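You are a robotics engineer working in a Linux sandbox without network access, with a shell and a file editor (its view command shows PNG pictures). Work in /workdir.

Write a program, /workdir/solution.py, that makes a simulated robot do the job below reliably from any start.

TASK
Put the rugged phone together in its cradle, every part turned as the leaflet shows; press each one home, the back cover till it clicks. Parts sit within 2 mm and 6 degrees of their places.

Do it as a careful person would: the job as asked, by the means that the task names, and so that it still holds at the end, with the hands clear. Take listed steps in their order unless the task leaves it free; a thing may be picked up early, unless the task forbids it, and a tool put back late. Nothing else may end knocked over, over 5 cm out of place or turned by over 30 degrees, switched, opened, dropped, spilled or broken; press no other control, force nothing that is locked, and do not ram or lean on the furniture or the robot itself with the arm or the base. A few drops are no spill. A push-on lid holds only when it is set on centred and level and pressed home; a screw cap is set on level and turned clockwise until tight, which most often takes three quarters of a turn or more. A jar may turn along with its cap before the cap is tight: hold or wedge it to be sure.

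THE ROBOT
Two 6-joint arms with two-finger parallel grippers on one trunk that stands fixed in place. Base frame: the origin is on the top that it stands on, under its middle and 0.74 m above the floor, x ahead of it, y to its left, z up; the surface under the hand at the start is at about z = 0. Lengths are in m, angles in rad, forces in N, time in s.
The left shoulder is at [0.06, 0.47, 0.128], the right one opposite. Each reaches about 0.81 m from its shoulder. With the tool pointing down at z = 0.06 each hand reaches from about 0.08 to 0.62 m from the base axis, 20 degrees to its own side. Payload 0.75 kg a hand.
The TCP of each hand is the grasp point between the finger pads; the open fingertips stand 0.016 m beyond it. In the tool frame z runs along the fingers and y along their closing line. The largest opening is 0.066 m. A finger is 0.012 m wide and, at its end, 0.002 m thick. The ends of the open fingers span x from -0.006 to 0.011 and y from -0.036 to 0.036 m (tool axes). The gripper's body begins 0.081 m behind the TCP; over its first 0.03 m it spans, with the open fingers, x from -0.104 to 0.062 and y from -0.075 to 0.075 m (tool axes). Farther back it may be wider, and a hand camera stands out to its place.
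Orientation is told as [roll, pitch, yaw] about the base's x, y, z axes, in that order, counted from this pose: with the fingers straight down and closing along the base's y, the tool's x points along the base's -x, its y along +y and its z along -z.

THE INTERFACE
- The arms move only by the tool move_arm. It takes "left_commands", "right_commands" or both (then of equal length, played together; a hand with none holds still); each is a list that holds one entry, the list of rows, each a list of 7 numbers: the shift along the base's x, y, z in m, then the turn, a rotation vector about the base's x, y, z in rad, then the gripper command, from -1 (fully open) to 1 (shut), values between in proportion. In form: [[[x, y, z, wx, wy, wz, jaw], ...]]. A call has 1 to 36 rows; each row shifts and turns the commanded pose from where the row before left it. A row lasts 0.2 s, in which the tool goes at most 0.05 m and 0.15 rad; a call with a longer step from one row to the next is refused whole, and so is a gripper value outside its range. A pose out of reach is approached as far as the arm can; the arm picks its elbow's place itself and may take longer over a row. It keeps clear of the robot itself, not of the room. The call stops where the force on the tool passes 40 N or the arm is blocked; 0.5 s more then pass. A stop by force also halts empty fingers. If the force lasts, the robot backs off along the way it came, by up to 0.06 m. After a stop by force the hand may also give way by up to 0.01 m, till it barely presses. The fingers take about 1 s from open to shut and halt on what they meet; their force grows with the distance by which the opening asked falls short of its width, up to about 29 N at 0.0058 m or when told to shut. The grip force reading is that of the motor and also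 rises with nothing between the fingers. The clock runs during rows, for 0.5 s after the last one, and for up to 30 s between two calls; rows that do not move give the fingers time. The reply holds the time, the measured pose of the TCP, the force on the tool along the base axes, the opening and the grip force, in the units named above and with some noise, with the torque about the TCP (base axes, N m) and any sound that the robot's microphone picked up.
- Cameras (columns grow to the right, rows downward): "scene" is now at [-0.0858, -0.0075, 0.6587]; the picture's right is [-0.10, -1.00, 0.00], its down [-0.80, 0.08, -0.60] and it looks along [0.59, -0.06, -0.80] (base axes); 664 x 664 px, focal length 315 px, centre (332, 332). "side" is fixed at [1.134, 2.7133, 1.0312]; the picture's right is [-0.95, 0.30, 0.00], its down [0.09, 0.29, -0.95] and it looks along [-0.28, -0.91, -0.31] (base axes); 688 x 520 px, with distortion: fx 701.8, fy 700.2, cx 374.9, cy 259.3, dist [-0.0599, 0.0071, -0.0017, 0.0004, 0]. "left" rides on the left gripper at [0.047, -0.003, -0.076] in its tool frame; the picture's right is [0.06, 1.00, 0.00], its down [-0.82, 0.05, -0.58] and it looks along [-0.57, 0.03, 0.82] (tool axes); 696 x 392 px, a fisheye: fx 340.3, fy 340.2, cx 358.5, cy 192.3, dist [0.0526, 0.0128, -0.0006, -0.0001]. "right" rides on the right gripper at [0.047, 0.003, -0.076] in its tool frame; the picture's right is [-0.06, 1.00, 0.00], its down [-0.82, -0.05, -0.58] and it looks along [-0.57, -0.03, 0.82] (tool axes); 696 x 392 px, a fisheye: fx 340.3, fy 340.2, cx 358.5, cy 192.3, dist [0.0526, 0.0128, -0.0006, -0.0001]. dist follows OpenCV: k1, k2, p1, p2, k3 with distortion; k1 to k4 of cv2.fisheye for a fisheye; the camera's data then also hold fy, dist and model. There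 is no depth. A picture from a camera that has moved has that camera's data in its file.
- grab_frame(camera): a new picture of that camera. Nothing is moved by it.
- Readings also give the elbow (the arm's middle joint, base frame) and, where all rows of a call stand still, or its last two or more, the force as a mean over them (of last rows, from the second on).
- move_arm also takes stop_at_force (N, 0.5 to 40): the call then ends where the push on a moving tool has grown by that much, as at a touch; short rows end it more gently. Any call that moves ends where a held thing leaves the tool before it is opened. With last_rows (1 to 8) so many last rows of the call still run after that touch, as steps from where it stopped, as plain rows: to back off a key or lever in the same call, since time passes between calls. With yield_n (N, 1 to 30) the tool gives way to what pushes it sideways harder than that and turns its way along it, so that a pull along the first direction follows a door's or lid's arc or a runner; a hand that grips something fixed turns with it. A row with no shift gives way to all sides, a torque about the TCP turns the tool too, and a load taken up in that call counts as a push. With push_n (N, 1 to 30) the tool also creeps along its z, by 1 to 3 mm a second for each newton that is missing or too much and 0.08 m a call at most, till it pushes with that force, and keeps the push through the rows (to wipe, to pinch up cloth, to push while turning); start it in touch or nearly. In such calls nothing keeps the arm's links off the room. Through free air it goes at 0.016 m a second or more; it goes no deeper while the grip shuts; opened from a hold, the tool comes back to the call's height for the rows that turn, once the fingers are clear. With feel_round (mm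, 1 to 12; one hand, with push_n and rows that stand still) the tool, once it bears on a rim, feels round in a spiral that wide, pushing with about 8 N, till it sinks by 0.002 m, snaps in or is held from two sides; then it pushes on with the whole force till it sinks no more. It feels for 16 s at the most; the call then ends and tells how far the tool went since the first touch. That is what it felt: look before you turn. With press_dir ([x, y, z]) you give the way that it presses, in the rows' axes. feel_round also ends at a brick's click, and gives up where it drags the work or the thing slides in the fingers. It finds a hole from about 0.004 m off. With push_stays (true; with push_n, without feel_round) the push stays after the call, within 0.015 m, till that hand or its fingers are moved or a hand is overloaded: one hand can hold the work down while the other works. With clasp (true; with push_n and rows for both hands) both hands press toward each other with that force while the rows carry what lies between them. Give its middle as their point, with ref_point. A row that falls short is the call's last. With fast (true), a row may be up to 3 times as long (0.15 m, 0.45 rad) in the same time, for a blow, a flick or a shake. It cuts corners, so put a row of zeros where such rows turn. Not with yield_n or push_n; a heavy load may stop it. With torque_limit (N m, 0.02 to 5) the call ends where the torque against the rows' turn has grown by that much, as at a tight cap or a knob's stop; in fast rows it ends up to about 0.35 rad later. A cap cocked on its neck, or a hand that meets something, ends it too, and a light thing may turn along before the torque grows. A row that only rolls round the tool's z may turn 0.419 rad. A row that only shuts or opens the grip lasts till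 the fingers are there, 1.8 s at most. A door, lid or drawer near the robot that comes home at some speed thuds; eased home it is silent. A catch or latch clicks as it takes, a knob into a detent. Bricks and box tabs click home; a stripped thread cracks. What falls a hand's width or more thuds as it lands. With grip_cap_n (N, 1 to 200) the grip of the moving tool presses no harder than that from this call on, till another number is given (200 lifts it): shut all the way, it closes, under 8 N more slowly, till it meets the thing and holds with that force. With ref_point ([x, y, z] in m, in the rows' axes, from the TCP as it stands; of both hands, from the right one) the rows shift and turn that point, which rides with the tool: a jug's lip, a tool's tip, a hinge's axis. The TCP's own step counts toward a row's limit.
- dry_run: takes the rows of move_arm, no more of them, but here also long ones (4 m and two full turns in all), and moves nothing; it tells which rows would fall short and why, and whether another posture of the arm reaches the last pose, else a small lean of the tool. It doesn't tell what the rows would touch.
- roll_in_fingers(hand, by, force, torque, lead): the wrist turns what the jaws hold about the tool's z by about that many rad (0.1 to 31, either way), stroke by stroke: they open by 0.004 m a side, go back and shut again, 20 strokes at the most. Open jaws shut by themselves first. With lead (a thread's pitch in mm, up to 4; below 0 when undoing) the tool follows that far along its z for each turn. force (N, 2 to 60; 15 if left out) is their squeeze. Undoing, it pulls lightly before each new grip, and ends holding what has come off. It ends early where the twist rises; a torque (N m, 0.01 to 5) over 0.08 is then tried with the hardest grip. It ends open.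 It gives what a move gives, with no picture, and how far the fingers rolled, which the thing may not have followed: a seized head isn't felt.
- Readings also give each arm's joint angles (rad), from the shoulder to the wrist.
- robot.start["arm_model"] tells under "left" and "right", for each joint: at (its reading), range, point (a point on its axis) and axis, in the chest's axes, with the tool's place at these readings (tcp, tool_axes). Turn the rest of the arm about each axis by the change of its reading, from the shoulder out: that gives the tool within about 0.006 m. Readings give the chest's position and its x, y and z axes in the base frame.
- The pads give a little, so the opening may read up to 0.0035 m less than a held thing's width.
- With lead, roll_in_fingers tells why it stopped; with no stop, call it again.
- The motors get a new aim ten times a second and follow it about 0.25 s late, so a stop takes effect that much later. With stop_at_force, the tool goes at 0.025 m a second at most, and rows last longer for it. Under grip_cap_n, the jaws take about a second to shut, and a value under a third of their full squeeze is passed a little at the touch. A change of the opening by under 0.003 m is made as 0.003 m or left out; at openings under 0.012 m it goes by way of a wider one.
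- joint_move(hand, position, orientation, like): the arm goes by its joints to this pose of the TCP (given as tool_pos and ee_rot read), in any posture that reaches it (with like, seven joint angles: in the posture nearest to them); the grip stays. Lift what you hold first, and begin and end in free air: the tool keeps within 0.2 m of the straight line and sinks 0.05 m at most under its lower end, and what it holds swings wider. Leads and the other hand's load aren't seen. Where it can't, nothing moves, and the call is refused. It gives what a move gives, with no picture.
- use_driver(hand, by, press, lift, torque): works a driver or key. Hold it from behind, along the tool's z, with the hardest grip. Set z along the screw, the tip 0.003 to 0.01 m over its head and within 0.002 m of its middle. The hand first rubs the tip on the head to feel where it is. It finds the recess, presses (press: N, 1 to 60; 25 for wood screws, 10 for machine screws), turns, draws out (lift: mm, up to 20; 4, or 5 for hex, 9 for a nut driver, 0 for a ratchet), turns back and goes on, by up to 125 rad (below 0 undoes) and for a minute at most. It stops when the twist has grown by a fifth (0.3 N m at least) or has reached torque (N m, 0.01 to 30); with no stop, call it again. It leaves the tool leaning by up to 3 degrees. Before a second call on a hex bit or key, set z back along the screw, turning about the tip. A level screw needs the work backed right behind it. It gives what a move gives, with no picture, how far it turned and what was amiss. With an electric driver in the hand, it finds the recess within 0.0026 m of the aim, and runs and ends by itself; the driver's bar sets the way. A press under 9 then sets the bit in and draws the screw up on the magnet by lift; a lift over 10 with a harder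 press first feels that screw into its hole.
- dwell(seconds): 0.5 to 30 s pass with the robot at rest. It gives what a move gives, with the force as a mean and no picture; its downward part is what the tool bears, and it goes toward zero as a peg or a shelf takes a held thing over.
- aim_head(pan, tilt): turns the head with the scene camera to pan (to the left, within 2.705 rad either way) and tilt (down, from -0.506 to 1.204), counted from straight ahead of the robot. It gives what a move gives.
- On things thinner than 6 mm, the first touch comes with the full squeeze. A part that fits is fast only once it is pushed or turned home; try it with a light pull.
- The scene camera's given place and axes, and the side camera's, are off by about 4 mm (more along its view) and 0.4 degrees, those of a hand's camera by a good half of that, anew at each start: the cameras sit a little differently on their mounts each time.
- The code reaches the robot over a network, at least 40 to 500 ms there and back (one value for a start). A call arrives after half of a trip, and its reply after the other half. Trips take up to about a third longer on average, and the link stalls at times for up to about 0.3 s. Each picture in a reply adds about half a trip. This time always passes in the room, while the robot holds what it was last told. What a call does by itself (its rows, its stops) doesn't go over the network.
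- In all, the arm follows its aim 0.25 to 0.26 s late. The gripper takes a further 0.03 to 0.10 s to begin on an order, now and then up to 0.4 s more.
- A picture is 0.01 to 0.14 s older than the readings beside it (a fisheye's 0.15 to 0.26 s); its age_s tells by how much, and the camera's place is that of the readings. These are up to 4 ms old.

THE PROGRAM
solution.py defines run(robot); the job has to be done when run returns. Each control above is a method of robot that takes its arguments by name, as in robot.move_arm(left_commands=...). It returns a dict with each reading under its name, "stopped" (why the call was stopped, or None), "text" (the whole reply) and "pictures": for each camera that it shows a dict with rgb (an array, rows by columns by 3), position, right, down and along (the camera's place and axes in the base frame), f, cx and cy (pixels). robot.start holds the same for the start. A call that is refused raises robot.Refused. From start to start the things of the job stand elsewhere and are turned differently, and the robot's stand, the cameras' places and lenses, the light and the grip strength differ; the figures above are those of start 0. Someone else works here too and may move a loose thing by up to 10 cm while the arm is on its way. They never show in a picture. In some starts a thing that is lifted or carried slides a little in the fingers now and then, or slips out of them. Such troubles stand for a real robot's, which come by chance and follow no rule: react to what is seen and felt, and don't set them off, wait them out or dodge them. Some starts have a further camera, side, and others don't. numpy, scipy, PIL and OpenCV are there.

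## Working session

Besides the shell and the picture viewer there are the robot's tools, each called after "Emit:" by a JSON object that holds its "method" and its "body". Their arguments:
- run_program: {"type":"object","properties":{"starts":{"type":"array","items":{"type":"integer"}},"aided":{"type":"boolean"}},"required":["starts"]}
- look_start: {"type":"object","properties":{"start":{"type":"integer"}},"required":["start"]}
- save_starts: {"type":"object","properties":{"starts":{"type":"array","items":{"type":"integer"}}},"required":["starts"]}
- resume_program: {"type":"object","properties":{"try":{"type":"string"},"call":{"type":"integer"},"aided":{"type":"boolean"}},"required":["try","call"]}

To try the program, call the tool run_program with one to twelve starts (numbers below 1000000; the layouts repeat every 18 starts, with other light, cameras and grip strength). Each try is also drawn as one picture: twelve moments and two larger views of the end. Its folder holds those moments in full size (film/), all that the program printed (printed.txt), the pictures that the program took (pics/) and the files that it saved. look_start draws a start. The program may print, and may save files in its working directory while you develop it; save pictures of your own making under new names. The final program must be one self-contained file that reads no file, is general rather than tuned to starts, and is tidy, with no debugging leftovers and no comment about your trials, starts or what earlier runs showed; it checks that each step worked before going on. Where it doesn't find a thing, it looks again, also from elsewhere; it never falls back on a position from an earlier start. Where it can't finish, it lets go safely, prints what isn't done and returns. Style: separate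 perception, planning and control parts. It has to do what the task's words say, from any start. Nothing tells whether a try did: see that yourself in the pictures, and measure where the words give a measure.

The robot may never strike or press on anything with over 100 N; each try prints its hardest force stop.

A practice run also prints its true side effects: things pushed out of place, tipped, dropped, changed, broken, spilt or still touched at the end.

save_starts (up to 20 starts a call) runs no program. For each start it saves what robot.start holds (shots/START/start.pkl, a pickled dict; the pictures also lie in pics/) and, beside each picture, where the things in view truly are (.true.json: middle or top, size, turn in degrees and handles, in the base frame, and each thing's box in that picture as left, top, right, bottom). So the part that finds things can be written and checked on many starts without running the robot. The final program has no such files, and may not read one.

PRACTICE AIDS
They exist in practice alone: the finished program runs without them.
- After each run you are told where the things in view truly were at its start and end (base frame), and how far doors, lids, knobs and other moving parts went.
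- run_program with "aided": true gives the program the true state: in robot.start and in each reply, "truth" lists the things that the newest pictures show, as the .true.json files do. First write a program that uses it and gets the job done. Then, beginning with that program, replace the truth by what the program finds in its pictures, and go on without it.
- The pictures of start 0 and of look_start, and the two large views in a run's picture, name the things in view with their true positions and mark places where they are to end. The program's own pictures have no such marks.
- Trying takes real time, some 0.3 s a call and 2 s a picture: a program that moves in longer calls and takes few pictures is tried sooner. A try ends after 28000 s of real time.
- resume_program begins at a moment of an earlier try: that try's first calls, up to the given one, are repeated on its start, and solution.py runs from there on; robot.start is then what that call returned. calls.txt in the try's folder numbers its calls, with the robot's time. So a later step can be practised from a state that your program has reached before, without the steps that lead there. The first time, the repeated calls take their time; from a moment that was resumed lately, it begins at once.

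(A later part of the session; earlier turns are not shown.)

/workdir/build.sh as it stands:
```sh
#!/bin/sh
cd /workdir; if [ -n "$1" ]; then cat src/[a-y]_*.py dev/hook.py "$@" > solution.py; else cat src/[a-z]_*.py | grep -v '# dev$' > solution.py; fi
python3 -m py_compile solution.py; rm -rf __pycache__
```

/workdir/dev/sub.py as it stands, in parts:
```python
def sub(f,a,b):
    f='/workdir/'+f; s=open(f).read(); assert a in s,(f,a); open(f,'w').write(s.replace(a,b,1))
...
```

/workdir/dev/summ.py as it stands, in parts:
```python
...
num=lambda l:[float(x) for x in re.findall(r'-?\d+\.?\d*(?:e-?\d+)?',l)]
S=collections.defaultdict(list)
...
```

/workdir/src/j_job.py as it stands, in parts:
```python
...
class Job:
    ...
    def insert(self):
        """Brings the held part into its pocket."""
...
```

```bash
cd /workdir && cat src/g_plan.py src/h_control.py
```

```text
# ======================================================================================
# Planning
# ======================================================================================


LEAN_BACK, LEAN_OVER = np.radians(32), np.radians(-42)


def downward(x, y, z, yaw=0.0, tilt=0.0):
    """Fingertips pointing down. At yaw 0 they close along x, with the camera on the robot's side.

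    Tilt raises the camera. Near the mat, the gripper's body leaves room from LEAN_BACK to LEAN_OVER.
    """
    axes = np.array([(0, -1, 0), (-1, 0, 0), (0, 0, -1)], float).T
    return make_pose((x, y, z), rotation((0, 0, yaw)) @ axes @ rotation((0, tilt, 0)))


def upright(tips, position):
    """Fingertips pointing down at a position, closing the same way as the given ones."""
    return downward(*position, np.arctan2(-tips[1, 1], -tips[0, 1]))


def posture(model, pose):
    """The joint angles for a pose of the fingertips, and how awkward they are; infinite if out of reach."""
    joints = model.solve(pose, model.chain.rest)
    joints[5] = wrapped(joints[5])
    tips, _, points = model.forward(joints)
    shoulder, elbow, wrist = points[[1, 2, 4]]
    stretch = np.linalg.norm(wrist - shoulder) / (np.linalg.norm(elbow - shoulder) + np.linalg.norm(wrist - elbow))
    margin = np.min(np.abs(joints[:, None] - model.chain.limits))
    inside = np.all((model.chain.limits[:, 0] < joints) & (joints < model.chain.limits[:, 1]))
    if not inside or margin < 0.15 or stretch > 0.985 or np.linalg.norm(step_between(tips, pose)) > 0.5:
        return joints, np.inf
    return joints, (max(0.0, stretch - 0.86) / 0.02) ** 2 + (joints[5] / 2) ** 2


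def finger_room(tips, width, obstacles):
    """How far fingers at a pose may open around a part of that width, and what the lack of room costs."""
    options = []
    for margin in (14, 10, 7):
        opening = min(FULL_OPENING, width + margin)
        points = [(x * (6 + 0.2 * up), side * y, -up) for x in (-1, 0, 1) for side in (1, -1) for up in (0, 4, 8)
                  for y in np.linspace(width / 2 + 1, opening / 2 + 3 + 0.45 * up, 4)]
        options.append((opening, (14 - margin) / 2 + 30 * depths(apply(tips, points), obstacles).max()))
    return min(options, key=lambda option: option[1])


def fitting_way(part):
    """The way of holding that has room in the phone: the closing line's angle in degrees, and its offset."""
    return 90 * part.grip_axis, 0


def all_ways(part):
    if part.handle.round:
        return [(angle, 0) for angle in (0, 45, 90, 135)]
    return [(angle, offset) for angle, side in ((0, part.handle.width), (90, part.handle.length))
            for offset in (0, 3, -3, 6, -6, 12, -12) if abs(offset) <= side / 2]


@dataclass
class Grasp:
    """hold is the fingertips' pose in the part's frame, width the part's between them, depth their reach below its top."""
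    way: tuple
    hold: np.ndarray
    width: float
    opening: float
    depth: float
    cramped: bool
    arm: "Arm" = None


def easiest(arms, options, places):
    """Of some grasps with their costs, the best one and its arm, counting the postures at the part's places."""
    least, best = np.inf, None
    for (cost, grasp), arm in product(sorted(options, key=lambda option: option[0]), arms):
        if cost < least:
            cost += sum(posture(arm.model, shifted(place @ grasp.hold, z=20))[1] for place in places)
            if cost < least:
                least, best = cost, replace(grasp, arm=arm)
    return best


def plan_grasp(arms, part, pose, goal, obstacles, ways):
    """The grasp with which a part is best taken from a pose to a goal; ways gives each way's extra cost."""
    options = []
    for way, turn, tilt in product(ways, (0, np.pi), np.radians((0, 4, -4, 8, -8, 13, -13, 19, -19, 26, -26))):
        height = part.grip_height + 5 * abs(np.sin(tilt))
        hold = level_pose(0, 0, 0, np.radians(way[0])) @ downward(0, way[1], height, turn, tilt)
        width = part.handle.width if way[0] else part.handle.length
        leans = np.array([tilt_of(place @ hold) for place in (pose, goal)])
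        if width < FULL_OPENING - 6 and leans.max() < LEAN_BACK:
            opening, cramp = finger_room(pose @ hold, width, obstacles)
            cost = ways[way] + abs(way[1]) + np.mean((np.degrees(leans) / 5) ** 2) + cramp
            options.append((cost, Grasp(way, hold, width, opening, part.size[2] - part.grip_height, cramp > 0)))
    return easiest(arms, options, (pose, goal))


def plan_tipping(arms, part, pose, obstacles, failures):
    """The grasp on a tumbled part that brings it nearest to upright once the hand has leant over."""
    options, obstacles = [], [*obstacles, (np.eye(4), (1000, 1000, MAT_TOP + 1))]
    for angle, lean, lift in product(range(0, 360, 10 if part.body.round else 90), (1.0, 0.7, 0.3, 0.0), range(6)):
        closing = (pose @ level_pose(0, 0, 0, np.radians(angle)))[:3, 0]
        down = unit(closing * closing[2] - UP)
        axes = np.c_[np.cross(closing, down), closing, down] @ rotation((0, lean * LEAN_BACK, 0))
        tips = make_pose(apply(pose, part.middle) + lift * UP, axes)
        hold, width = inverse(pose) @ tips, part.body.width if angle % 180 else part.body.length
        depth = part.heights(pose)[1] - tips[2, 3] + 5 * np.sin(lean * LEAN_BACK)
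        if abs(closing[2]) < 0.4 and width < FULL_OPENING - 6 and depth > 2.5:
            opening, cramp = finger_room(tips, width, obstacles)
            left = np.degrees(np.arccos((downward(0, 0, 0, 0, LEAN_OVER) @ inverse(hold))[2, 2]))
            cost = left / 2 + 30 * abs(closing[2]) - width + 2 * lift + cramp + 25 * failures[angle]
            options.append((cost, Grasp(angle, hold, width, opening, depth, cramp > 0)))
    return easiest(arms, options, (pose,))


def laying_holds(part, held):
    """The fingertips' pose from the spot where they lay a part down, then any that they will need there next.

    It is laid level if the hand can lean that far. Otherwise it is tipped as far as the hand leans over.
    """
    if -held[2, 2] > np.cos(LEAN_BACK):
        return [inverse(held)]
    hold = downward(0, 0, 0, 0, LEAN_OVER)
    return [shifted(hold, z=-part.heights(hold @ held)[0]), downward(0, 0, 5, 0, LEAN_BACK)]


def free_spot(model, part, pose, holds, obstacles):
    """The nearest pose on the mat at which a held part has room all round and the arm is at ease."""
    def distance(spot):
        return np.hypot(*(spot[:2] - pose[:2, 3])) + 50 * abs(wrapped(spot[2] - yaw_of(pose)))

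    half = part.size[:2] / 2 + (5 if part is COVER else 16)
    footprint = [(x, y, 0) for x, y in product(*(np.linspace(-h, h, int(h / 3) + 2) for h in half))]
    grid = product(np.arange(-320, 321, 15), np.arange(-80, 141, 15), (yaw_of(pose), np.pi / 2, -np.pi / 2))
    for x, y, yaw in sorted(grid, key=distance):
        spot = level_pose(x, y, MAT_TOP, yaw)
        if (on_mat(outline(part, spot, 3.0)) and not depths(apply(spot, footprint), obstacles).any()
                and all(posture(model, shifted(spot @ hold, z=20))[1] < 4 for hold in holds)):
            return spot
    return None


def plan_circle(arms, point, distance):
    """The arm that best looks at a point from three sides, and the poses of its fingertips for that."""
    plans = []
    for arm in arms:
        sides = [min(((posture(arm.model, pose)[1] + (tilt / 8) ** 2, pose) for tilt in (0, 10, -10, 20, -20)
                      for pose in [downward(point[0], min(point[1], 170), RISER_TOP, yaw, np.radians(tilt))
                                   @ make_pose((12, 0, -distance))]), key=lambda side: side[0])
                 for yaw in (-1.5, 0.0, 1.5)]
        plans.append((sum(min(cost, 100) for cost, _ in sides), arm, [pose for cost, pose in sides if np.isfinite(cost)]))
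    return min(plans, key=lambda plan: plan[0])[1:]


# ======================================================================================
# Control
# ======================================================================================

TOUCH = 5.5


class Setback(Exception):
    """A step that did not work out and may be tried again."""


class Play:
    """Each joint sticks within a band around its aim. This tracks the band and the aim's place in it."""
    WIDTH = np.array([4.0, 13.0, 7.0, 3.0, 1.5, 5.0]) / 1000
    JITTER = np.array([0.8, 1.2, 1.5, 1.0, 3.0, 1.5]) / 1000

    def __init__(self):
        self.slack, self.width = np.zeros(6), self.WIDTH.copy()
        self.covariance = np.array([np.diag([width, 0.3 * width]) ** 2 for width in self.WIDTH])

    def doubt(self):
        self.covariance[:, 0, 0], self.covariance[:, 0, 1], self.covariance[:, 1, 0] = (3 * self.WIDTH) ** 2, 0.0, 0.0

    def forget(self):
        self.slack[:] = 0.0
        self.doubt()

    def update(self, aimed, moved, last_run):
        """last_run is how far each joint was meant to go since it last turned back."""
        self.slack += aimed - moved
        self.covariance[:, 0, 0] += (0.05 * np.abs(moved).max()) ** 2 + 0.0004 ** 2
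        self.covariance[:, 1, 1] += (0.01 * self.WIDTH) ** 2
        for joint in range(6):
            side = np.sign(last_run[joint])
            if not (abs(last_run[joint]) > 0.01 or side * moved[joint] > 0.001):
                side = np.sign(self.slack[joint])
                if abs(self.slack[joint]) < self.width[joint]:
                    continue
            row, covariance = np.array([1.0, -side]), self.covariance[joint]
            gain = covariance @ row / (row @ covariance @ row + self.JITTER[joint] ** 2)
            change = gain * (side * self.width[joint] - self.slack[joint])
            self.slack[joint] += change[0]
            self.width[joint] += change[1]
            covariance -= np.outer(gain, row @ covariance)
        self.width = np.clip(self.width, 0.4 * self.WIDTH, 2.0 * self.WIDTH)
        self.slack = np.clip(self.slack, -self.width, self.width)


class Arm:
    """One arm, steered by the pose of the point between its fingertips."""
    STIFFNESS = np.array([52.0, 330.0, 175.0, 50.0, 90.0, 50.0]) * 1000

    def __init__(self, robot, name, base):
        self.robot, self.name, self.side = robot, name, -1 if name == "left" else 1
        self.chain = Chain(robot.start["arm_model"][name], np.array(robot.start["chest position"]))
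        self.base, self.play, self.jaw, self.snaps = base, Play(), -1.0, 0
        self.read(robot.start)
        tips = self.chain.forward(self.joints)[0] @ TIP
        self.model = HandModel(self.chain, base, inverse(tips) @ camera_pose(robot.start["pictures"][name]))

    def read(self, reply):
        own = {key[len(self.name) + 1:]: value for key, value in reply.items() if key.startswith(self.name)}
        axes = Rotation.from_euler("xyz", own["ee_rot"]).as_matrix() * (-1, 1, -1)
        self.joints = self.chain.solve(make_pose(1000 * np.array(own["tool_pos"]), axes),
                                       np.array(own["joint angles"])[Chain.JOINTS])
        self.opening = 1000 * own["grip_width"]
        self.force = self.base[:3, :3] @ own.get("mean force", own["force"])
        self.reply = reply  # dev

    @property
    def tips(self):
        return self.model.forward(self.joints)[0]

    def miss(self, target):
        return step_between(self.tips, target)

    def send(self, steps, **options):
        """Plays steps, given in the base's axes, and counts the snaps that are heard meanwhile."""
        rows = [[*(float(v) for v in np.r_[step[:3] / 1000, step[3:]]), self.jaw] for step in steps]
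        try:
            reply = self.robot.move_arm(**{self.name + "_commands": [rows]}, **options)
        except self.robot.Refused as refusal:
            raise Setback(f"a move of the {self.name} arm was refused: {refusal}") from refusal
        self.read(reply)
        heard = str(reply.get("heard"))
        self.snaps += heard.count("snap") + heard.count("click")
        if reply["stopped"]:
            self.play.forget()
        if reply["stopped"] and "feel_round" not in options:
            raise Setback(f"the {self.name} arm was stopped: {reply['stopped']}")

    def aim(self, joints, slack):
        """What the motors have to aim at for the joints to stand there against their weight."""
        points = self.chain.forward(joints)[2]
        reach = np.linalg.norm((points[4] - points[1])[:2])
        return joints + slack + np.array([0, 13 - 0.06 * reach, -15, 0, 0, 0]) / 1000

    def steer(self, aims, rest):
        poses = [self.chain.forward(aim)[0] for aim in aims]
        self.send([step_between(*pair) for pair in zip(poses, poses[1:])] + [np.zeros(6)] * rest)

    def follow(self, targets, rest):
        """Goes through joint targets, a row each, taking up the play wherever a joint turns back."""
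        start, place, slack = self.joints, self.joints, self.play.slack
        aims, last_run = [self.aim(place, slack)], np.zeros(6)
        for target in targets:
            way = np.where(abs(target - place) > 0.002, target - place, 0.0)
            last_run = np.where(way * last_run < 0, way, last_run + way)
            place, slack = place + way, np.where(way != 0, np.sign(way) * self.play.width, slack)
            aims.append(self.aim(place, slack))
        self.steer(aims, rest)
        self.play.update(place + slack - start - self.play.slack, self.joints - start, last_run)

    def line(self, step, pace):
        """Joint targets along a straight step, easing in and out, up to so many millimetres apart."""
        start, targets = self.tips, [self.joints]
        count = int(1.5 * max(np.linalg.norm(step[:3]), 250 * np.linalg.norm(step[3:])) / pace) + 2
        for phase in np.arange(1, count + 1) / count:
            targets.append(self.model.solve(nudged(start, step * phase ** 2 * (3 - 2 * phase)), targets[-1]))
        return targets[1:]

    def move(self, target, pace=25.0, rest=1):
        """Goes straight to a pose, turning the long way round where the wrist would meet its limit."""
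        step = self.miss(target)
        targets = self.line(step, pace)
        if abs(targets[-1][5]) > np.pi:
            step[3:] -= 2 * np.pi * unit(step[3:])
            targets = self.line(step, pace)
        for batch in np.array_split(targets, len(targets) // 32 + 1):
            self.follow(batch, rest)

    def rise(self, height, rest=1):
        if height > self.tips[2, 3]:
            self.move(shifted(self.tips, z=height - self.tips[2, 3]), 6.0, rest)

    def park(self):
        """Goes up and aside, out of the other arm's way."""
        place = downward(self.side * 330, 0, 180)
        if np.linalg.norm(self.miss(place)[:3]) > 30:
            self.rise(60)
            self.move(place)

    def slopes(self):
        """The level directions out from the shoulder and round it, and the joints' rates for those and up."""
        tips, axes, points = self.model.forward(self.joints)
        outwards = unit((points[4] - points[1]) * (1, 1, 0))
        ways = np.array([outwards, np.cross(UP, outwards), UP])
        return ways, np.linalg.solve(twists(axes, points, tips[:3, 3]), np.r_[ways.T, np.zeros((3, 3))]).T

    def cone(self):
        """The least and most way outwards per way down at which neither shoulder nor elbow turns back."""
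        outwards, _, up = self.slopes()[1]
        bounds = up[1:3] / outwards[1:3]
        return max([-0.6, *bounds[bounds < 0]]), min([0.6, *bounds[bounds > 0]])

    def slant(self):
        """The level part, per way down, of the descent that leaves most room to steer."""
        return self.slopes()[0][0, :2] * np.mean(self.cone())

    def over(self, target, height):
        """The pose at a height from which that descent leads to the target."""
        return shifted(target, *(-height * self.slant()), height)

    def hover(self, target, height, turn=0.012):
        """Comes to stand over a pose, with the joints already bearing the way they go down to it."""
        for _ in range(4):
            miss = self.miss(self.over(target, height + 8))
            if np.linalg.norm(miss[:2]) < 2.0 and -6 < miss[2] < 3 and np.linalg.norm(miss[3:]) < turn:
                break
            self.move(self.over(target, height + 8), pace=10)
            note("hover", self.miss(self.over(target, height + 8)) * DEG)  # dev
        ways, miss = self.slopes()[0], self.miss(self.over(target, height))
        outwards = ways[0] @ miss[:3]
        slant = np.mean(self.cone()) + np.array([-0.3, 0.3]) * np.ptp(self.cone())
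        miss[:3] += ways[0] * (np.clip(outwards, *sorted(-miss[2] * slant)) - outwards)
        self.follow(self.line(miss, 8.0), rest=2)

    def shift(self, sideways, down):
        """A small step without turning, which the arm makes most evenly. It takes up the waist's play."""
        start, (ways, rates) = self.joints, self.slopes()
        way = np.array([np.clip(ways[0, :2] @ sideways, *sorted(down * np.array(self.cone()))), ways[1, :2] @ sideways, -down])
        wanted = way @ rates
        if abs(wanted[0]) > 0.0003:
            way[1] += 0.7 * (np.sign(wanted[0]) * self.play.width[0] - self.play.slack[0]) / rates[1, 0]
        turn = self.chain.forward(start)[0][:3, :3] @ self.tips[:3, :3].T
        self.send([np.r_[turn @ (way @ ways), 0, 0, 0] / 2] * 2)
        self.play.update(way @ rates, self.joints - start, wanted)

    def glide(self, target, within=0.3):
        """Sinks to a pose in ever shorter steps, steering sideways on the way, unless it meets something."""
        for _ in range(20):
            miss = self.miss(target)[:3]
            if miss[2] > -within or self.force[2] > TOUCH:
                break
            down, slant = min(4.0, 0.25 - 0.4 * miss[2]), self.slant()
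            astray = miss[:2] + slant * miss[2]
            self.shift(slant * down + astray * np.clip(abs(astray), 0.5, 0.9), down)
        return self.miss(target)

    def sink(self, target):
        """Lowers the hand until it bears lightly on something; tells how high over the target that is."""
        top, sent = self.tips[2, 3], 0.0
        while sent - (top - self.tips[2, 3]) < 2.0 and self.force[2] < TOUCH and sent < 8:
            self.shift(0.5 * self.miss(target)[:2], 0.9)
            sent += 0.9
        return -self.miss(target)[2]

    def rest(self):
        """Puts the aims of shoulder and elbow in the middle of their play, so that the hand cannot slump."""
        slack = self.play.slack.copy()
        self.play.slack[1:3] = 0.0
        self.steer(self.aim(self.joints, np.linspace(slack, self.play.slack, 3)), rest=0)

    def bear(self, force):
        """Winds the joints up or down so that the hand, resting on something, presses straight down."""
        tips, axes, points = self.model.forward(self.joints)
        outwards = self.slopes()[0][0]
        excess = UP * (self.force[2] - force) + 0.7 * outwards * (outwards @ self.force)
        change = excess @ twists(axes, points, tips[:3, 3])[:3] / self.STIFFNESS
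        wound = -self.force[2] * twists(axes, points, tips[:3, 3])[2] / self.STIFFNESS
        self.steer(self.aim(self.joints, self.play.slack) + np.linspace(wound, wound + change, 4), rest=3)

    def feel_for_pocket(self):
        self.send([np.zeros(6)] * 2, push_n=5, feel_round=2.5, press_dir=[0.0, 0.0, -1.0])
        self.send([np.zeros(6)] * 3)
        self.play.doubt()

    def set_opening(self, opening):
        """The fingers go to this opening with the next move."""
        self.jaw = float(np.clip(1 - 2 * opening / FULL_OPENING, -1, 1))

    def open_to(self, opening):
        self.set_opening(opening)
        self.send([np.zeros(6)] * 3)

    def picture(self):
        return self.robot.grab_frame(camera=self.name)["pictures"][self.name]

    def look(self):
        """A new view from the hand, and the covariance of its pose."""
        pose, covariance = self.model.camera(self.joints)
        return hand_view(self.picture(), pose, self.model.mount, self.opening), covariance
```

```bash
cd /workdir && cat src/i_lookout.py src/j_job.py src/z_run.py
```

```text
# ======================================================================================
# Looking: the moves that serve perception
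# ======================================================================================

HEAD_POSES = ((0.0, 0.95), (0.35, 1.1), (-0.35, 0.8))
CALIBRATION_POSES = ((0, 0, 55, 0), (70, 20, 55, 0), (40, 0, 60, 1.4), (70, -10, 60, -1.4))
SURVEY_POSES = ((170, -60, 170), (260, 0, 170), (200, 100, 170), (70, 80, 160))


class Lookout:
    """Takes the hands' cameras to where they see things, and keeps the bench up to date."""

    def __init__(self, robot, bench):
        self.bench = bench
        base = self.find_base(robot)
        self.arms = [Arm(robot, name, base) for name in ("left", "right")]

    @staticmethod
    def find_base(robot):
        likeness, base = find_cradle(robot.start["pictures"]["scene"])
        note("cradle", likeness)  # dev
        for pan, tilt in HEAD_POSES:
            if likeness < LIKE:
                robot.aim_head(pan=pan, tilt=tilt)
                likeness, base = find_cradle(robot.grab_frame(camera="scene")["pictures"]["scene"])
        if likeness < LIKE:
            raise Setback("the cradle is not to be seen")
        return base

    def call_up(self, arm):
        """Clears the bench for one arm."""
        for other in self.arms:
            if other is not arm:
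                other.park()

    def look(self, arm, solids=(), untouched=False):
        """A view from the hand. Whatever it shows of the cradle goes into the arm's calibration."""
        view, covariance = arm.look()
        fit = fit_camera(view, covariance, [*self.bench.solids(), *solids], untouched)
        if fit.seen > 15 and fit.agreement > 0.6:
            arm.model.learn(arm.joints, fit)
        note("look", arm.name, "seen %.0f %.2f" % (fit.seen, fit.agreement), step_between(view.pose, fit.pose) * DEG)  # dev
        return view.at(arm.model.camera(arm.joints)[0])

    def calibrate(self, arm):
        """Learns where the camera sits by the fingers, and where the hand truly is by the cradle."""
        self.call_up(arm)
        arm.move(downward(0, -15, 130))
        shots = []
        for opening in (16, 40, FULL_OPENING):
            arm.open_to(opening)
            shots.append((arm.picture(), arm.opening))
        arm.model.mount = fit_mount(shots, arm.model.mount).pose
        for x, y, z in ((0, -15, 130), (30, -30, 150), (-20, 10, 110)):
            arm.move(downward(arm.side * x, y, z))
            fit = first_camera_fit(*arm.look())
            note("first", fit.seen, fit.agreement)  # dev
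            if fit.agreement > 0.6:
                break
        else:
            raise Setback(f"the {arm.name} camera does not show the cradle")
        arm.model.learn(arm.joints, fit)
        for x, y, z, yaw in CALIBRATION_POSES:
            arm.move(downward(arm.side * x, y, z, arm.side * yaw), rest=2)
            self.look(arm, untouched=True)

    def survey(self, arm, offset=(0, 0, 0), untouched=False):
        """Views from high over the arm's half of the mat."""
        self.call_up(arm)
        arm.set_opening(FULL_OPENING)
        arm.rise(70)
        views = []
        for x, y, z in np.add(SURVEY_POSES, offset):
            arm.move(downward(arm.side * x, y, z), rest=2)
            views.append(self.look(arm, untouched=untouched))
        return views

    def take_stock(self):
        views = []
        for arm in self.arms:
            self.calibrate(arm)
            views += self.survey(arm, untouched=True)
        for part, pose in find_parts(views, PARTS).items():
            self.bench.enter(part, pose)

    def circle(self, part, point):
        """Views of a place from three sides."""
        arm, poses = plan_circle(self.arms, point, 60 + 0.3 * part.size[0])
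        self.call_up(arm)
        arm.rise(70)
        arm.set_opening(FULL_OPENING)
        views = []
        for pose in poses:
            arm.move(pose, rest=3)
            views.append(self.look(arm))
        return views

    def likely_places(self, part):
        """Where to look for a part: where it last was, then where wider views show something like it."""
        if part in self.bench.places:
            yield self.bench.places[part][:3, 3]
        for offset in ((0, 0, 0), (-40, 25, -35)):
            views = [view for arm in self.arms for view in self.survey(arm, offset)]
            yield best_match(without(views, self.bench.others(part)), part, MAT_TOP)[1][:3, 3]

    def seek(self, part):
        """Finds a part that is not known to lie where it was."""
        for point in self.likely_places(part):
            for size in (130, 40):
                views = self.circle(part, point)
                score, pose = find_stray(views, self.bench, part, point, size) if len(views) > 1 else (0.0, make_pose(point))
                note("SEEK", part.name, len(views), score, pose[:3, 3], np.degrees(tilt_of(pose)), true_pose(self, part, pose))  # dev
                keep_views(self, views, part, point, size, pose)  # dev
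                near, point = np.linalg.norm(pose[:2, 3] - point[:2]) < 15, pose[:3, 3]
                if near or score < 1.0:
                    break
            if score > 1.28:
                return self.bench.update(part, pose)
        raise Setback("it is not to be found")

    def locate(self, arm, part, views):
        """Takes one more view of a loose part from near by and fits its pose."""
        views.append(self.look(arm))
        pose, doubt, needed = self.bench.places[part], 1.0, 0.5
        if len(views) == 1 and not tumbled(pose):
            likeness, near = search_near(views, part, pose, 20)
            note("likeness", likeness)  # dev
            pose, doubt, needed = (near, 2.0, 0.5) if likeness > LIKE else (pose, 1.0, 0.65)
        turns = 2 * doubt if part.symmetry and not tumbled(pose) else 0.01
        fit = fit_part(views, part, pose, spread((doubt, doubt, 0.3), (0.1, 0.1, turns)))
        note("located", fit.seen, fit.agreement, fit.pose[:3, 3], np.degrees(yaw_of(fit.pose)), true_pose(self, part, fit.pose))  # dev
        if fit.agreement < needed:
            overlay(views[-1], part, fit.pose)  # dev
            raise Setback("it does not show where it was")
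        as_it_lies, turned_round = (pattern_match(views, part, turned(part, fit.pose, UP * turn)) for turn in (0, np.pi))
        note("mark", part.name, as_it_lies, turned_round)  # dev
        if part.symmetry == 1 and turned_round > as_it_lies + 0.05:
            raise Setback("it lies the other way round")
        self.bench.places[part] = fit.pose
        return fit.pose

    def track_phone(self, view, solids):
        """The phone's pose as this view shows it."""
        fit = fit_phone(view, self.bench.frame, self.bench.seated, solids)
        note("phone", fit.seen, fit.agreement, step_between(np.eye(4), fit.pose) * DEG)  # dev
        if fit.agreement < 0.5:
            return self.bench.frame
        self.bench.frame = levelled(fit.pose, 0.0)
        return fit.pose

    def inspect(self, arm, part):
        """Looks at a part in its pocket; tells by what step it misses its seat."""
        bench = self.bench
        self.call_up(arm)
        arm.set_opening(FULL_OPENING)
        arm.move(upright(arm.tips, apply(bench.seat(part), (0, 0, part.size[2] + 20))), pace=8, rest=4)
        view = self.look(arm)
        seat = self.track_phone(view, [(bench.seat(part), part.size)]) @ bench.seats[part]
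        others = [(pose, other.size) for other, pose in bench.others(part) if other is not MAIN_BOARD]
        fit = fit_part([view], part, seat, spread(1.0, (3, 3, 3 if part.symmetry else 0.01)), others)
        note("SEATED", part.name, fit.seen, fit.agreement, step_between(seat, fit.pose) * DEG, true_pose(self, part, seat))  # dev
        overlay(view, part, fit.pose)  # dev
        bench.places[part] = bench.seat(part) @ inverse(seat) @ fit.pose
        if fit.agreement < 0.4 or not bench.in_pocket(part):
            raise Setback("it does not lie in its pocket")
        return step_between(seat, fit.pose)


# ======================================================================================
# The job
# ======================================================================================

CARRY = 36.0
ATTEMPTS = 6


@dataclass
class Grip:
    """A part in the hand: its width between the fingers and its pose from the fingertips."""
    part: Part
    width: float
    held: np.ndarray


class Job:
    """Takes the parts into the phone one by one. Only one arm is at work at a time."""

    def __init__(self, robot):
        self.bench = Bench()
        self.lookout = Lookout(robot, self.bench)
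        self.arms = self.lookout.arms
        self.arm, self.grip, self.snaps_before, self.failures = self.arms[0], None, 0, Counter()

    @property
    def snapped(self):
        """Whether the part that is being put in has been heard to snap home."""
        return sum(arm.snaps for arm in self.arms) > self.snaps_before

    @property
    def holding(self):
        return self.grip is not None and -3.0 < self.arm.opening - self.grip.width < 1.5

    def reach_for(self, part, grasp):
        """Brings the open fingers down around a loose part; gives the part's pose."""
        arm, hold, views = self.arm, grasp.hold, []
        arm.set_opening(grasp.opening)
        arm.move(arm.over(self.bench.places[part] @ hold, 40), rest=2)
        pose = self.lookout.locate(arm, part, views)
        clear = grasp.depth + 3
        for attempt in range(7):
            arm.hover(pose @ hold, max(16, clear + 6))
            arm.glide(arm.over(pose @ hold, clear), 1.5)
            pose = self.lookout.locate(arm, part, views[:1])
            note("gate", arm.miss(arm.over(pose @ hold, clear)) * DEG)  # dev
            if np.linalg.norm(arm.miss(arm.over(pose @ hold, clear))[:2]) < 2.5:
                arm.glide(shifted(pose @ hold, z=0.2), 0.4)
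                note("glide", arm.miss(pose @ hold) * DEG, arm.force)  # dev
                arm.rest()
                note("rested", arm.miss(pose @ hold) * DEG, arm.force)  # dev
                miss = arm.miss(pose @ hold)
                if np.linalg.norm(miss[:2]) < 1.8 and abs(miss[2]) < 0.7 + 0.15 * attempt:
                    return pose
                if attempt and miss[2] < -2.0:
                    break
            arm.rise((pose @ hold)[2, 3] + 24)
        raise Setback("the fingers did not get to it")

    def pick(self, part, grasp):
        if grasp is None:
            raise Setback("no hand can take it as it lies")
        note("pick", part.name, grasp.arm.name, grasp.hold[:3, 2], grasp.way, grasp.opening - grasp.width)  # dev
        arm = self.arm = grasp.arm
        self.lookout.call_up(arm)
        self.failures[grasp.way] += 1
        pose = self.reach_for(part, grasp)
        arm.open_to(0)
        note("grip", arm.opening, grasp.width, arm.miss(pose @ grasp.hold) * DEG, arm.force)  # dev
        held = inverse(arm.tips) @ pose
        held[1, 3] = 0.0
        if part is not COVER:
            held[:3, :3] = grasp.hold[:3, :3].T
        self.grip = Grip(part, grasp.width, held)
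        if not self.holding:
            self.grip = None
            raise Setback("the fingers did not close on it")
        self.failures.clear()
        arm.rise(arm.tips[2, 3] + max(CARRY - part.heights(pose)[0], 14), rest=2)
        self.check_hold()
        checkpoint(self)  # dev

    def check_hold(self):
        """Finds the part's pose in the fingers; gives the view past it and that pose."""
        arm, grip = self.arm, self.grip
        if not self.holding:
            raise Setback("it has slipped out of the fingers")
        self.bench.places[grip.part] = arm.tips @ grip.held
        view = self.lookout.look(arm)
        fit = fit_held(view.at(arm.model.mount), grip.part, grip.held)
        note("hold", fit.seen, fit.agreement, fit.pose[:3, 3], step_between(grip.held, fit.pose) * DEG, arm.opening)  # dev
        overlay(view.at(arm.model.mount), grip.part, fit.pose)  # dev
        if fit.agreement < 0.35:
            raise Setback("it sits askew in the fingers")
        return view, fit.pose

    def release(self):
        arm, grip = self.arm, self.grip
        arm.bear(2.0)
        self.bench.places[grip.part], self.grip = arm.tips @ grip.held, None
        arm.open_to(grip.width + (20 if grip.part is COVER else 5.5))
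        arm.rise(arm.tips[2, 3] + 16)

    def set_down(self):
        """Lays the held part on a free spot of the mat."""
        arm, part, held = self.arm, self.grip.part, self.grip.held
        arm.rise(arm.tips[2, 3] + CARRY - part.heights(arm.tips @ held)[0])
        holds = laying_holds(part, held)
        spot = free_spot(arm.model, part, arm.tips @ inverse(holds[0]), holds, self.bench.obstacles(part))
        if spot is None:
            raise Setback("there is no room to lay it down")
        note("set down", spot[:3, 3])  # dev
        target = spot @ holds[0]
        arm.move(arm.over(target, CARRY - MAT_TOP), pace=12)
        arm.hover(target, 12, 0.03)
        arm.glide(shifted(target, z=3))
        arm.sink(target)
        note("laid", arm.miss(target) * DEG, arm.force)  # dev
        self.release()
        self.bench.places[part] = levelled(self.bench.places[part], MAT_TOP)

    def set_upright(self, part):
        """Tips a tumbled part over, a quarter turn at a time, until it lies the right way up."""
        for _ in range(4):
            pose = self.bench.places[part]
            if not tumbled(pose):
                return
            self.pick(part, plan_tipping(self.arms, part, pose, self.bench.obstacles(part), self.failures))
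            self.set_down()
            self.lookout.seek(part)
        raise Setback("it does not come to lie the right way up")

    def choose_grasp(self, part, goal, ways):
        costs = {way: 25 * self.failures[way] for way in ways}
        return plan_grasp(self.arms, part, self.bench.places[part], goal, self.bench.obstacles(part), costs)

    def fetch(self, part):
        """Takes a part the way it fits into the phone. If it lies badly for that, it goes by way of the mat."""
        self.set_upright(part)
        pose, seat = self.bench.places[part], self.bench.seat(part)
        grasp = self.choose_grasp(part, seat, [fitting_way(part)])
        if grasp is None or grasp.cramped or self.failures[grasp.way] > 1 or tilt_of(pose) > 0.03 or pose[2, 3] > RISER_TOP + 1:
            self.pick(part, self.choose_grasp(part, levelled(pose, MAT_TOP), all_ways(part)))
            self.set_down()
            grasp = self.choose_grasp(part, seat, [fitting_way(part)])
        self.pick(part, grasp)

    def push(self, part):
        """Presses ever harder, until the part snaps in or has had all the force it needs."""
        for force in (6, 12, 17, 22) + (26,) * part.snaps + (29, 32, 34) * (part is COVER):
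            if not self.snapped:
                self.arm.bear(force)
                note("lean", force, self.arm.tips[:3, 3], self.arm.force, extra(self.arm.reply))  # dev
        self.arm.bear(5.0)

    def insert(self):
        """Brings the held part into its pocket."""
        arm, part, held, touches = self.arm, self.grip.part, self.grip.held, 0
        carry(self)  # dev
        arm.move(arm.over(self.bench.seat(part) @ inverse(held), CARRY - part.seat[2]))
        for attempt in range(10):
            arm.hover(self.bench.seat(part) @ inverse(held), 15, 0.4 / np.linalg.norm(part.size[:2] / 2) + 0.002)
            view, held = self.check_hold()
            seat = self.lookout.track_phone(view, [(arm.tips @ held, part.size)]) @ self.bench.seats[part]
            target = seat @ inverse(held)
            arm.glide(shifted(target, z=3.3))
            miss = step_between(arm.tips @ held, seat)
            note("glide", miss * DEG, arm.force)  # dev
            if np.linalg.norm(miss[:2]) < 0.6 + 0.1 * attempt and miss[2] > -4.0 - 0.3 * attempt:
                height = arm.sink(target)
                note("DEPTH", part.name, held[2, 3], height, arm.miss(target)[:2], arm.force[2])  # dev
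                if not self.snapped and (height > 1.8 or touches):
                    arm.feel_for_pocket()
                    arm.bear(3.0)
                    height = -arm.miss(target)[2]
                    note("FELT", part.name, held[2, 3], height, arm.miss(target)[:2], arm.force)  # dev
                if part.snaps and not self.snapped:
                    self.push(part)
                    note("HELDPRESS", part.name, self.snapped, arm.miss(target) * DEG, arm.force)  # dev
                touches += 1
                if self.snapped or height < 1.5 + 0.3 * touches and (touches > 1 or not part.snaps):
                    return
                arm.bear(2.0)
            arm.rise(target[2, 3] + 23)
        raise Setback("it did not go into its pocket")

    def press(self, part):
        """Presses a part home with the shut fingers; tells how far above its seat they feel it."""
        arm = self.arm
        spot = upright(arm.tips, apply(self.bench.seat(part), (*part.press_spot, part.size[2])))
        arm.set_opening(0)
        for _ in range(5):
            arm.hover(spot, 12, 0.03)
            if np.linalg.norm(arm.glide(shifted(spot, z=2.5), 0.5)[:2]) < 1.5:
                break
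            arm.rise(spot[2, 3] + 20)
        self.push(part)
        height = -arm.miss(spot)[2]
        note("PRESSED", part.name, self.snapped, arm.miss(spot) * DEG, arm.force)  # dev
        arm.bear(2.0)
        arm.rise(spot[2, 3] + 12)
        return height

    def secure(self, part, leeway):
        """Makes sure that a part in its pocket is home: by its snap, or else by touch and sight."""
        if not self.snapped:
            self.lookout.inspect(self.arm, part)
            felt = self.press(part)
        if part.snaps and not self.snapped:
            raise Setback("it did not snap in")
        if not part.snaps:
            miss = self.lookout.inspect(self.arm, part)
            note("HOME", part.name, felt, miss[2], np.degrees(np.linalg.norm(miss[3:5])))  # dev
            if (felt + miss[2]) / 2 > 0.85 + leeway or np.linalg.norm(miss[3:5]) > 0.08:
                raise Setback("it stands proud of its pocket")

    def let_go(self):
        """Gets the hand empty and clear of the work, whatever it was doing."""
        arm, grip = self.arm, self.grip
        if self.holding and self.snapped:
            self.release()
        elif self.holding:
            self.set_down()
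        else:
            if grip is not None:
                self.bench.places[grip.part], self.grip = arm.tips @ grip.held, None
            arm.open_to(arm.opening + 6)
        arm.rise(60)

    def install(self, part):
        self.snaps_before = sum(arm.snaps for arm in self.arms)
        for attempt in range(ATTEMPTS):
            try:
                if attempt or part not in self.bench.places:
                    self.let_go()
                    if not self.snapped:
                        self.lookout.seek(part)
                if not self.snapped and not (attempt % 2 and self.bench.in_pocket(part)):
                    self.fetch(part)
                    self.insert()
                    self.release()
                self.secure(part, leeway=0.15 * attempt)
            except Setback as setback:
                print(f"Setback with the {part.name}: {setback}.")
                note("SETBACK", part.name, setback)  # dev
                checkpoint(self)  # dev
            else:
                del self.bench.places[part]
                self.bench.seated[part] = self.bench.seats[part]
                checkpoint(self)  # dev
                return
        raise Setback(f"the {part.name} could not be put in")

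    def finish(self):
        """Leaves both hands empty and clear of the phone."""
        for _ in range(3):
            try:
                self.let_go()
                for arm in self.arms:
                    arm.park()
                return
            except Setback as setback:
                print(f"Setback in clearing the hands: {setback}.")


def run(robot):
    job, to_do = None, list(PARTS)
    try:
        job = Job(robot)
        job.lookout.take_stock()
        while to_do:
            job.install(to_do[0])
            to_do.pop(0)
        print("The phone is together: every part is home and the back cover has clicked.")
    except Setback as setback:
        print(f"Stopping because {setback}. Not put in: {', '.join(part.name for part in to_do)}.")
    if job is not None:
        job.finish()
```

```bash
cd /workdir && cat dev/hook.py dev/x5.py dev/x10.py dev/sub.py dev/summ.py; ls runs | tail -30; df -h /workdir | tail -1
```

```text
# ---- dev hook
import pickle as _pickle, time as _time, traceback as _tb
np.set_printoptions(suppress=True, linewidth=200, precision=2)
DEG = np.array([1, 1, 1, 57.3, 57.3, 57.3])
class Spy:
    def __init__(s, r): s.r, s.start, s.Refused, s.log, s.n, s.truth = r, r.start, r.Refused, open('log.pkl', 'wb'), 0, r.start.get('truth')
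    def __getattr__(s, name):
        if name.startswith('__') or 'r' not in s.__dict__: raise AttributeError(name)
        def call(**k):
            rep = getattr(s.r, name)(**k); s.n += 1
            if rep.get('truth'): s.truth = rep['truth']
            _pickle.dump((name, k, rep), s.log); return rep
        return call
    def __getstate__(s): return {}
    def save(s): s.log.flush(); note('RSS', __import__('resource').getrusage(0).ru_maxrss // 1024, _time.process_time())
LOG = open('notes.txt', 'a'); SPY = []
def note(*a):
    print(SPY[0].n if SPY else '', *[round(float(v), 2) if isinstance(v, (float, np.floating)) else v for v in a], file=LOG, flush=True)
def extra(rep):
    return [l for l in rep['text'].split('\n') if not l.startswith(('left_', 'right_', 'time', 'chest', 'head ', 'left joints', 'right joints'))] or ''
_N = {'phone main board': 'main board', 'rugged battery': 'battery'}
def true_pose(job, part, ref=None):
    T = {_N.get(t['name'], t['name']): t for t in (SPY[0].truth or [])}
    if part.name not in T: return None
    t = T[part.name]; o = SPY[0].origin
    P = level_pose(-(t['centre'][1] - o[1]) * 1000, (t['centre'][0] - o[0]) * 1000, t['foot_top_z'][0] * 1000, np.radians(t['yaw'] + 90))
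    if ref == 'brief' if isinstance(ref, str) else False: return P[:3, 3], 'tilt', t['tilt']
    return (P if ref is None else (step_between(ref, P) * DEG)[[0, 1, 2, 5]], 'tilt', t['tilt'])
def overlay(view, part, pose):
    e = part_edges(part, apply(inverse(pose), view.position)).placed(pose); p = view.project(e.points); ok = view.shows(p)
    c = view.project(apply(pose, (0, 0, 4))); r = int(max(60, abs(p - c).max() * 1.3)); k = 180 / r
    im = cv2.warpAffine(view.image.astype(np.uint8), np.array([[-k, 0, 180 + k * c[0]], [0, -k, 180 + k * c[1]]]), (360, 360), flags=cv2.INTER_CUBIC)
    for q, o in zip(180 - k * (p - c), ok): cv2.circle(im, tuple(np.round(q * 8).astype(int).tolist()), 6, (0, 255, 0) if o else (255, 0, 0), -1, cv2.LINE_AA, 3)
    n = SPY[0].n if SPY else 0; cv2.putText(im, str(n), (3, 14), 0, .5, (255, 255, 0)); cv2.imwrite('ov%04d.png' % n, im[..., ::-1])
def begin(robot):
    robot = Spy(robot); SPY.append(robot)
    robot.origin = ([t['centre'] for t in robot.truth or [] if t['name'] == 'phone frame'] or [None])[0]
    return robot
def _register():
    import sys, types
    m = sys.modules['sol'] = types.ModuleType('sol')
    for k, v in list(globals().items()):
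        if isinstance(v, type) and v.__module__ in (__name__, 'sol'): v.__module__ = 'sol'; setattr(m, k, v)
def checkpoint(job, extra=None):
    _register(); _pickle.dump((job, SPY[0].n, SPY[0].origin, extra), open('cp%d.pkl' % SPY[0].n, 'wb')); note('CHECKPOINT')
def restore(robot, path):
    _register(); job, n, origin, ex = _pickle.load(open(path, 'rb')); robot.n = n; robot.origin = origin
    for a in job.arms: a.robot = robot
    by = {p.name: p for p in PARTS}; b = job.bench
    for d in ('places', 'seats', 'seated'): setattr(b, d, {by[p.name]: v for p, v in getattr(b, d).items()})
    if job.grip: job.grip.part = by[job.grip.part.name]
    return job, ex
def keep_views(look, views, part, point, size, pose):
    _register(); vs = [copy(v) for v in views]
    for v in vs: v.image = v.image.astype(np.uint8)
    _pickle.dump((vs, part.name, point, size, pose, true_pose(look, part), [(p.name, q) for p, q in look.bench.others(part)]), open('seek%04d.pkl' % SPY[0].n, 'wb'))
def carry(job): pass
def main(robot, parts=PARTS, cp=None, skip=False):
    robot = begin(robot); job = None
    try:
        if cp: job = restore(robot, cp)[0]
        else: job = Job(robot); job.lookout.take_stock(); checkpoint(job)
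        for part in parts:
            if part in job.bench.seated: continue
            try: job.install(part)
            except Setback:
                note('EXC failed', part.name, true_pose(job, part))
                if not skip: raise
                job.let_go(); job.bench.places.pop(part, None)
    except Exception: print(_tb.format_exc()[-400:]); note('EXC', _tb.format_exc())
    try: job.finish()
    except Exception: print(_tb.format_exc()[-400:])
    robot.save()
def run(robot): main(robot)
_rng = np.random.default_rng(); _dropped = set(); ATTEMPTS = 4
_print = print
def print(*a, **k): k and _print(*a, **k)
def carry(job):
    part, arm = job.grip.part, job.arm
    if part in _dropped: return
    _dropped.add(part)
    f = _rng.uniform(0.3, 1.0)
    step = arm.miss(arm.over(job.bench.seat(part) @ inverse(job.grip.held), CARRY - part.seat[2]))
    arm.move(nudged(arm.tips, step * f), rest=0)
    arm.open_to(job.grip.width + 6)
    arm.move(nudged(arm.tips, step * min(1 - f, 25 / np.linalg.norm(step[:3]))), rest=3)
    note('DROPPED', part.name, f, true_pose(job, part, 'brief'))
    raise Setback('test drop')
def run(robot): main(robot, skip=True)
def sub(f,a,b):
    f='/workdir/'+f; s=open(f).read(); assert a in s,(f,a); open(f,'w').write(s.replace(a,b,1))
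def between(f,a,b,new):
    f='/workdir/'+f; s=open(f).read(); i=s.index(a); j=s.index(b,i) if b else len(s); open(f,'w').write(s[:i]+new+s[j:])
import sys,re,glob,numpy as np,collections
np.set_printoptions(suppress=True,linewidth=200,precision=2)
num=lambda l:[float(x) for x in re.findall(r'-?\d+\.?\d*(?:e-?\d+)?',l)]
S=collections.defaultdict(list)
for f in sorted(glob.glob('/workdir/runs/%s*/notes.txt'%sys.argv[1])):
    part=None; run=f.split('/')[-2]
    for l in open(f):
        w=l.split()
        if len(w)<2: continue
        if w[1]=='pick': part=w[2]+w[3][:3]*(w[3] not in('left','right'))
        if w[1] in('SETBACK','SEEK','EXC','set'): print(run,l.strip()[:170])
        if w[1]=='slid':
            v=num(l); S[part,'hold'].append(v[1])
            if v[2]>v[1]+0.1: print(run,part,l.strip())
        if w[1]=='HOME': v=num(l); S[part,'felt'].append(v[1]); S[part,'vis'].append(v[2]); S[part,'tilt'].append(v[3])
        if w[1]=='SEATED': v=num(l); S[part,'seated'].append(v[2]); S[part,'off'].append(np.hypot(v[3],v[4]))
        if w[1]=='likeness': v=num(l); S[part,'like'].append(v[1]); len(v)>3 and S[part,'flip'].append(v[2]-v[3])
        if w[1]=='mark': v=num(l); v[1]>10 and S[part,'mark'].append(v[2])
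        if w[1]=='RSS': S['-','rss'].append(num(l)[1]); S['-','cpu'].append(num(l)[2])
        if w[1]=='located': S[part,'loc'].append(num(l)[2])
        if w[1] in('cradle','first'): S['-',w[1]].append(num(l)[-1])
        if w[1] in('gate','DEPTH','FELT','pick'): S[part,'n'+w[1]].append(1)
if len(sys.argv)>2:
  for p in dict.fromkeys(k[0] for k in S):
    print(p,'|',' '.join('%s %s'%(k[1],len(v) if k[1][0]=='n' else '%.2f..%.2f'%(min(v),max(v))) for k,v in S.items() if k[0]==p))
021_start8
021_start9
022_start13
022_start14
023_start11
023_start15
023_start16
023_start17
023_start18
023_start19
023_start20
023_start21
024_start101
024_start102
024_start103
024_start104
024_start105
024_start106
024_start107
024_start108
025_start22
025_start23
025_start24
025_start25
025_start26
025_start27
026_start22
026_start23
026_start24
026_start25
/dev/vda        252G  8.4G   73G  11% /
```

```bash
cd /workdir && python3 - <<'E'
import sys; sys.path.insert(0,'dev')
from sub import *
sub('src/i_lookout.py','score > 1.28','score > 1.33')
sub('dev/summ.py',"if w[1]=='mark': v=num(l); v[1]>10 and S[part,'mark'].append(v[2])","if w[1]=='mark': v=num(l); S[part,'mark'].append(v[1]); S[part,'dmark'].append(v[1]-v[2])")
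E
cp -r src keep/src_v2pre; ./build.sh dev/x5.py
```

```text
(no output)
```

Emit:
{"method": "run_program", "body": {"starts": [28,29], "aided": true}}

```text
start 28: the program ran to its end; ended at 1296 s after 856 calls; force stops 0; side effects: none; picture: runs/027_start28/film.png
truly, at the start (base frame, m): phone main board middle [0.43, 0.185, 0.02], turned -82.0 degrees; earpiece middle [0.295, 0.245, 0.021], turned -15.0 degrees; earphone socket middle [0.27, -0.14, 0.021], turned -76.0 degrees; loudspeaker middle [0.34, -0.13, 0.021], turned -20.0 degrees; coin motor middle [0.43, -0.075, 0.021], turned -90.0 degrees; rugged battery middle [0.44, -0.005, 0.021], turned -85.0 degrees; shield can middle [0.455, 0.115, 0.02], turned -100.0 degrees; card reader middle [0.43, 0.065, 0.02], turned -78.0 degrees; storage module middle [0.45, 0.245, 0.02], turned -10.0 degrees; main camera middle [0.33, 0.17, 0.022], turned -75.0 degrees; wide camera middle [0.37, 0.235, 0.022], turned -102.0 degrees; front camera middle [0.265, 0.18, 0.021], turned -70.0 degrees; charging board middle [0.435, -0.135, 0.021], turned -100.0 degrees; back cover middle [0.298, -0.293, 0.02], turned 99.0 degrees; yellow lead middle [0.397, 0.401, 0.007]; phone frame middle [0.31, 0.02, 0.014], turned -90.0 degrees
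truly, at the end (base frame, m): phone main board middle [0.31, 0.065, 0.017], turned -90.0 degrees; earpiece middle [0.284, 0.092, 0.018], turned -90.0 degrees; loudspeaker middle [0.326, -0.034, 0.018], turned -90.0 degrees; card reader middle [0.308, 0.067, 0.021], turned -90.0 degrees; storage module middle [0.291, 0.067, 0.021], turned -90.0 degrees; main camera middle [0.335, 0.093, 0.019], turned -91.0 degrees; wide camera middle [0.316, 0.093, 0.019], turned -90.0 degrees; front camera middle [0.3, 0.093, 0.018], turned -90.0 degrees; charging board middle [0.32, -0.053, 0.018], turned -90.0 degrees; back cover middle [0.31, 0.021, 0.026], turned -90.0 degrees; yellow small plug middle [0.256, 0.401, 0.009], turned 90.0 degrees; blue flat plug middle [0.263, 0.439, 0.009], turned 90.0 degrees; yellow lead middle [0.397, 0.401, 0.007]; blue lead middle [0.407, 0.439, 0.007]; purple small plug middle [0.253, 0.477, 0.009], turned 90.0 degrees; purple lead middle [0.394, 0.477, 0.007]
Setback with the back cover: it sits askew in the fingers.

start 29: the program ran to its end; ended at 1497 s after 935 calls; force stops 0; side effects: none; picture: runs/027_start29/film.png
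truly, at the start (base frame, m): phone main board middle [0.43, 0.185, 0.02], turned -82.0 degrees; earpiece middle [0.295, 0.245, 0.021], turned -15.0 degrees; earphone socket middle [0.27, -0.14, 0.021], turned -76.0 degrees; loudspeaker middle [0.34, -0.13, 0.021], turned -20.0 degrees; coin motor middle [0.43, -0.075, 0.021], turned -90.0 degrees; rugged battery middle [0.44, -0.005, 0.021], turned -85.0 degrees; shield can middle [0.455, 0.115, 0.02], turned -100.0 degrees; card reader middle [0.43, 0.065, 0.02], turned -78.0 degrees; storage module middle [0.45, 0.245, 0.02], turned -10.0 degrees; main camera middle [0.33, 0.17, 0.022], turned -75.0 degrees; wide camera middle [0.37, 0.235, 0.022], turned -102.0 degrees; front camera middle [0.265, 0.18, 0.021], turned -70.0 degrees; charging board middle [0.435, -0.135, 0.021], turned -100.0 degrees; back cover middle [0.336, -0.219, 0.02], turned 10.0 degrees; phone frame middle [0.31, 0.02, 0.014], turned -90.0 degrees; phone work board middle [0.355, 0.02, 0.009], turned -90.0 degrees
truly, at the end (base frame, m): phone main board middle [0.309, 0.064, 0.017], turned -90.0 degrees; earpiece middle [0.284, 0.091, 0.018], turned -90.0 degrees; loudspeaker middle [0.326, -0.035, 0.018], turned -90.0 degrees; rugged battery middle [0.31, 0.012, 0.018], turned -90.0 degrees; card reader middle [0.307, 0.066, 0.021], turned -90.0 degrees; storage module middle [0.29, 0.066, 0.021], turned -90.0 degrees; main camera middle [0.334, 0.092, 0.019], turned -90.0 degrees; wide camera middle [0.315, 0.092, 0.019], turned -89.0 degrees; front camera middle [0.299, 0.092, 0.018], turned -91.0 degrees; charging board middle [0.32, -0.054, 0.018], turned -90.0 degrees; back cover middle [0.31, 0.02, 0.026], turned -90.0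 degrees; yellow small plug middle [0.256, 0.401, 0.009], turned 90.0 degrees; blue flat plug middle [0.263, 0.439, 0.009], turned 90.0 degrees; yellow lead middle [0.397, 0.401, 0.007]; blue lead middle [0.407, 0.439, 0.007]; purple small plug middle [0.253, 0.477, 0.009], turned 90.0 degrees
```

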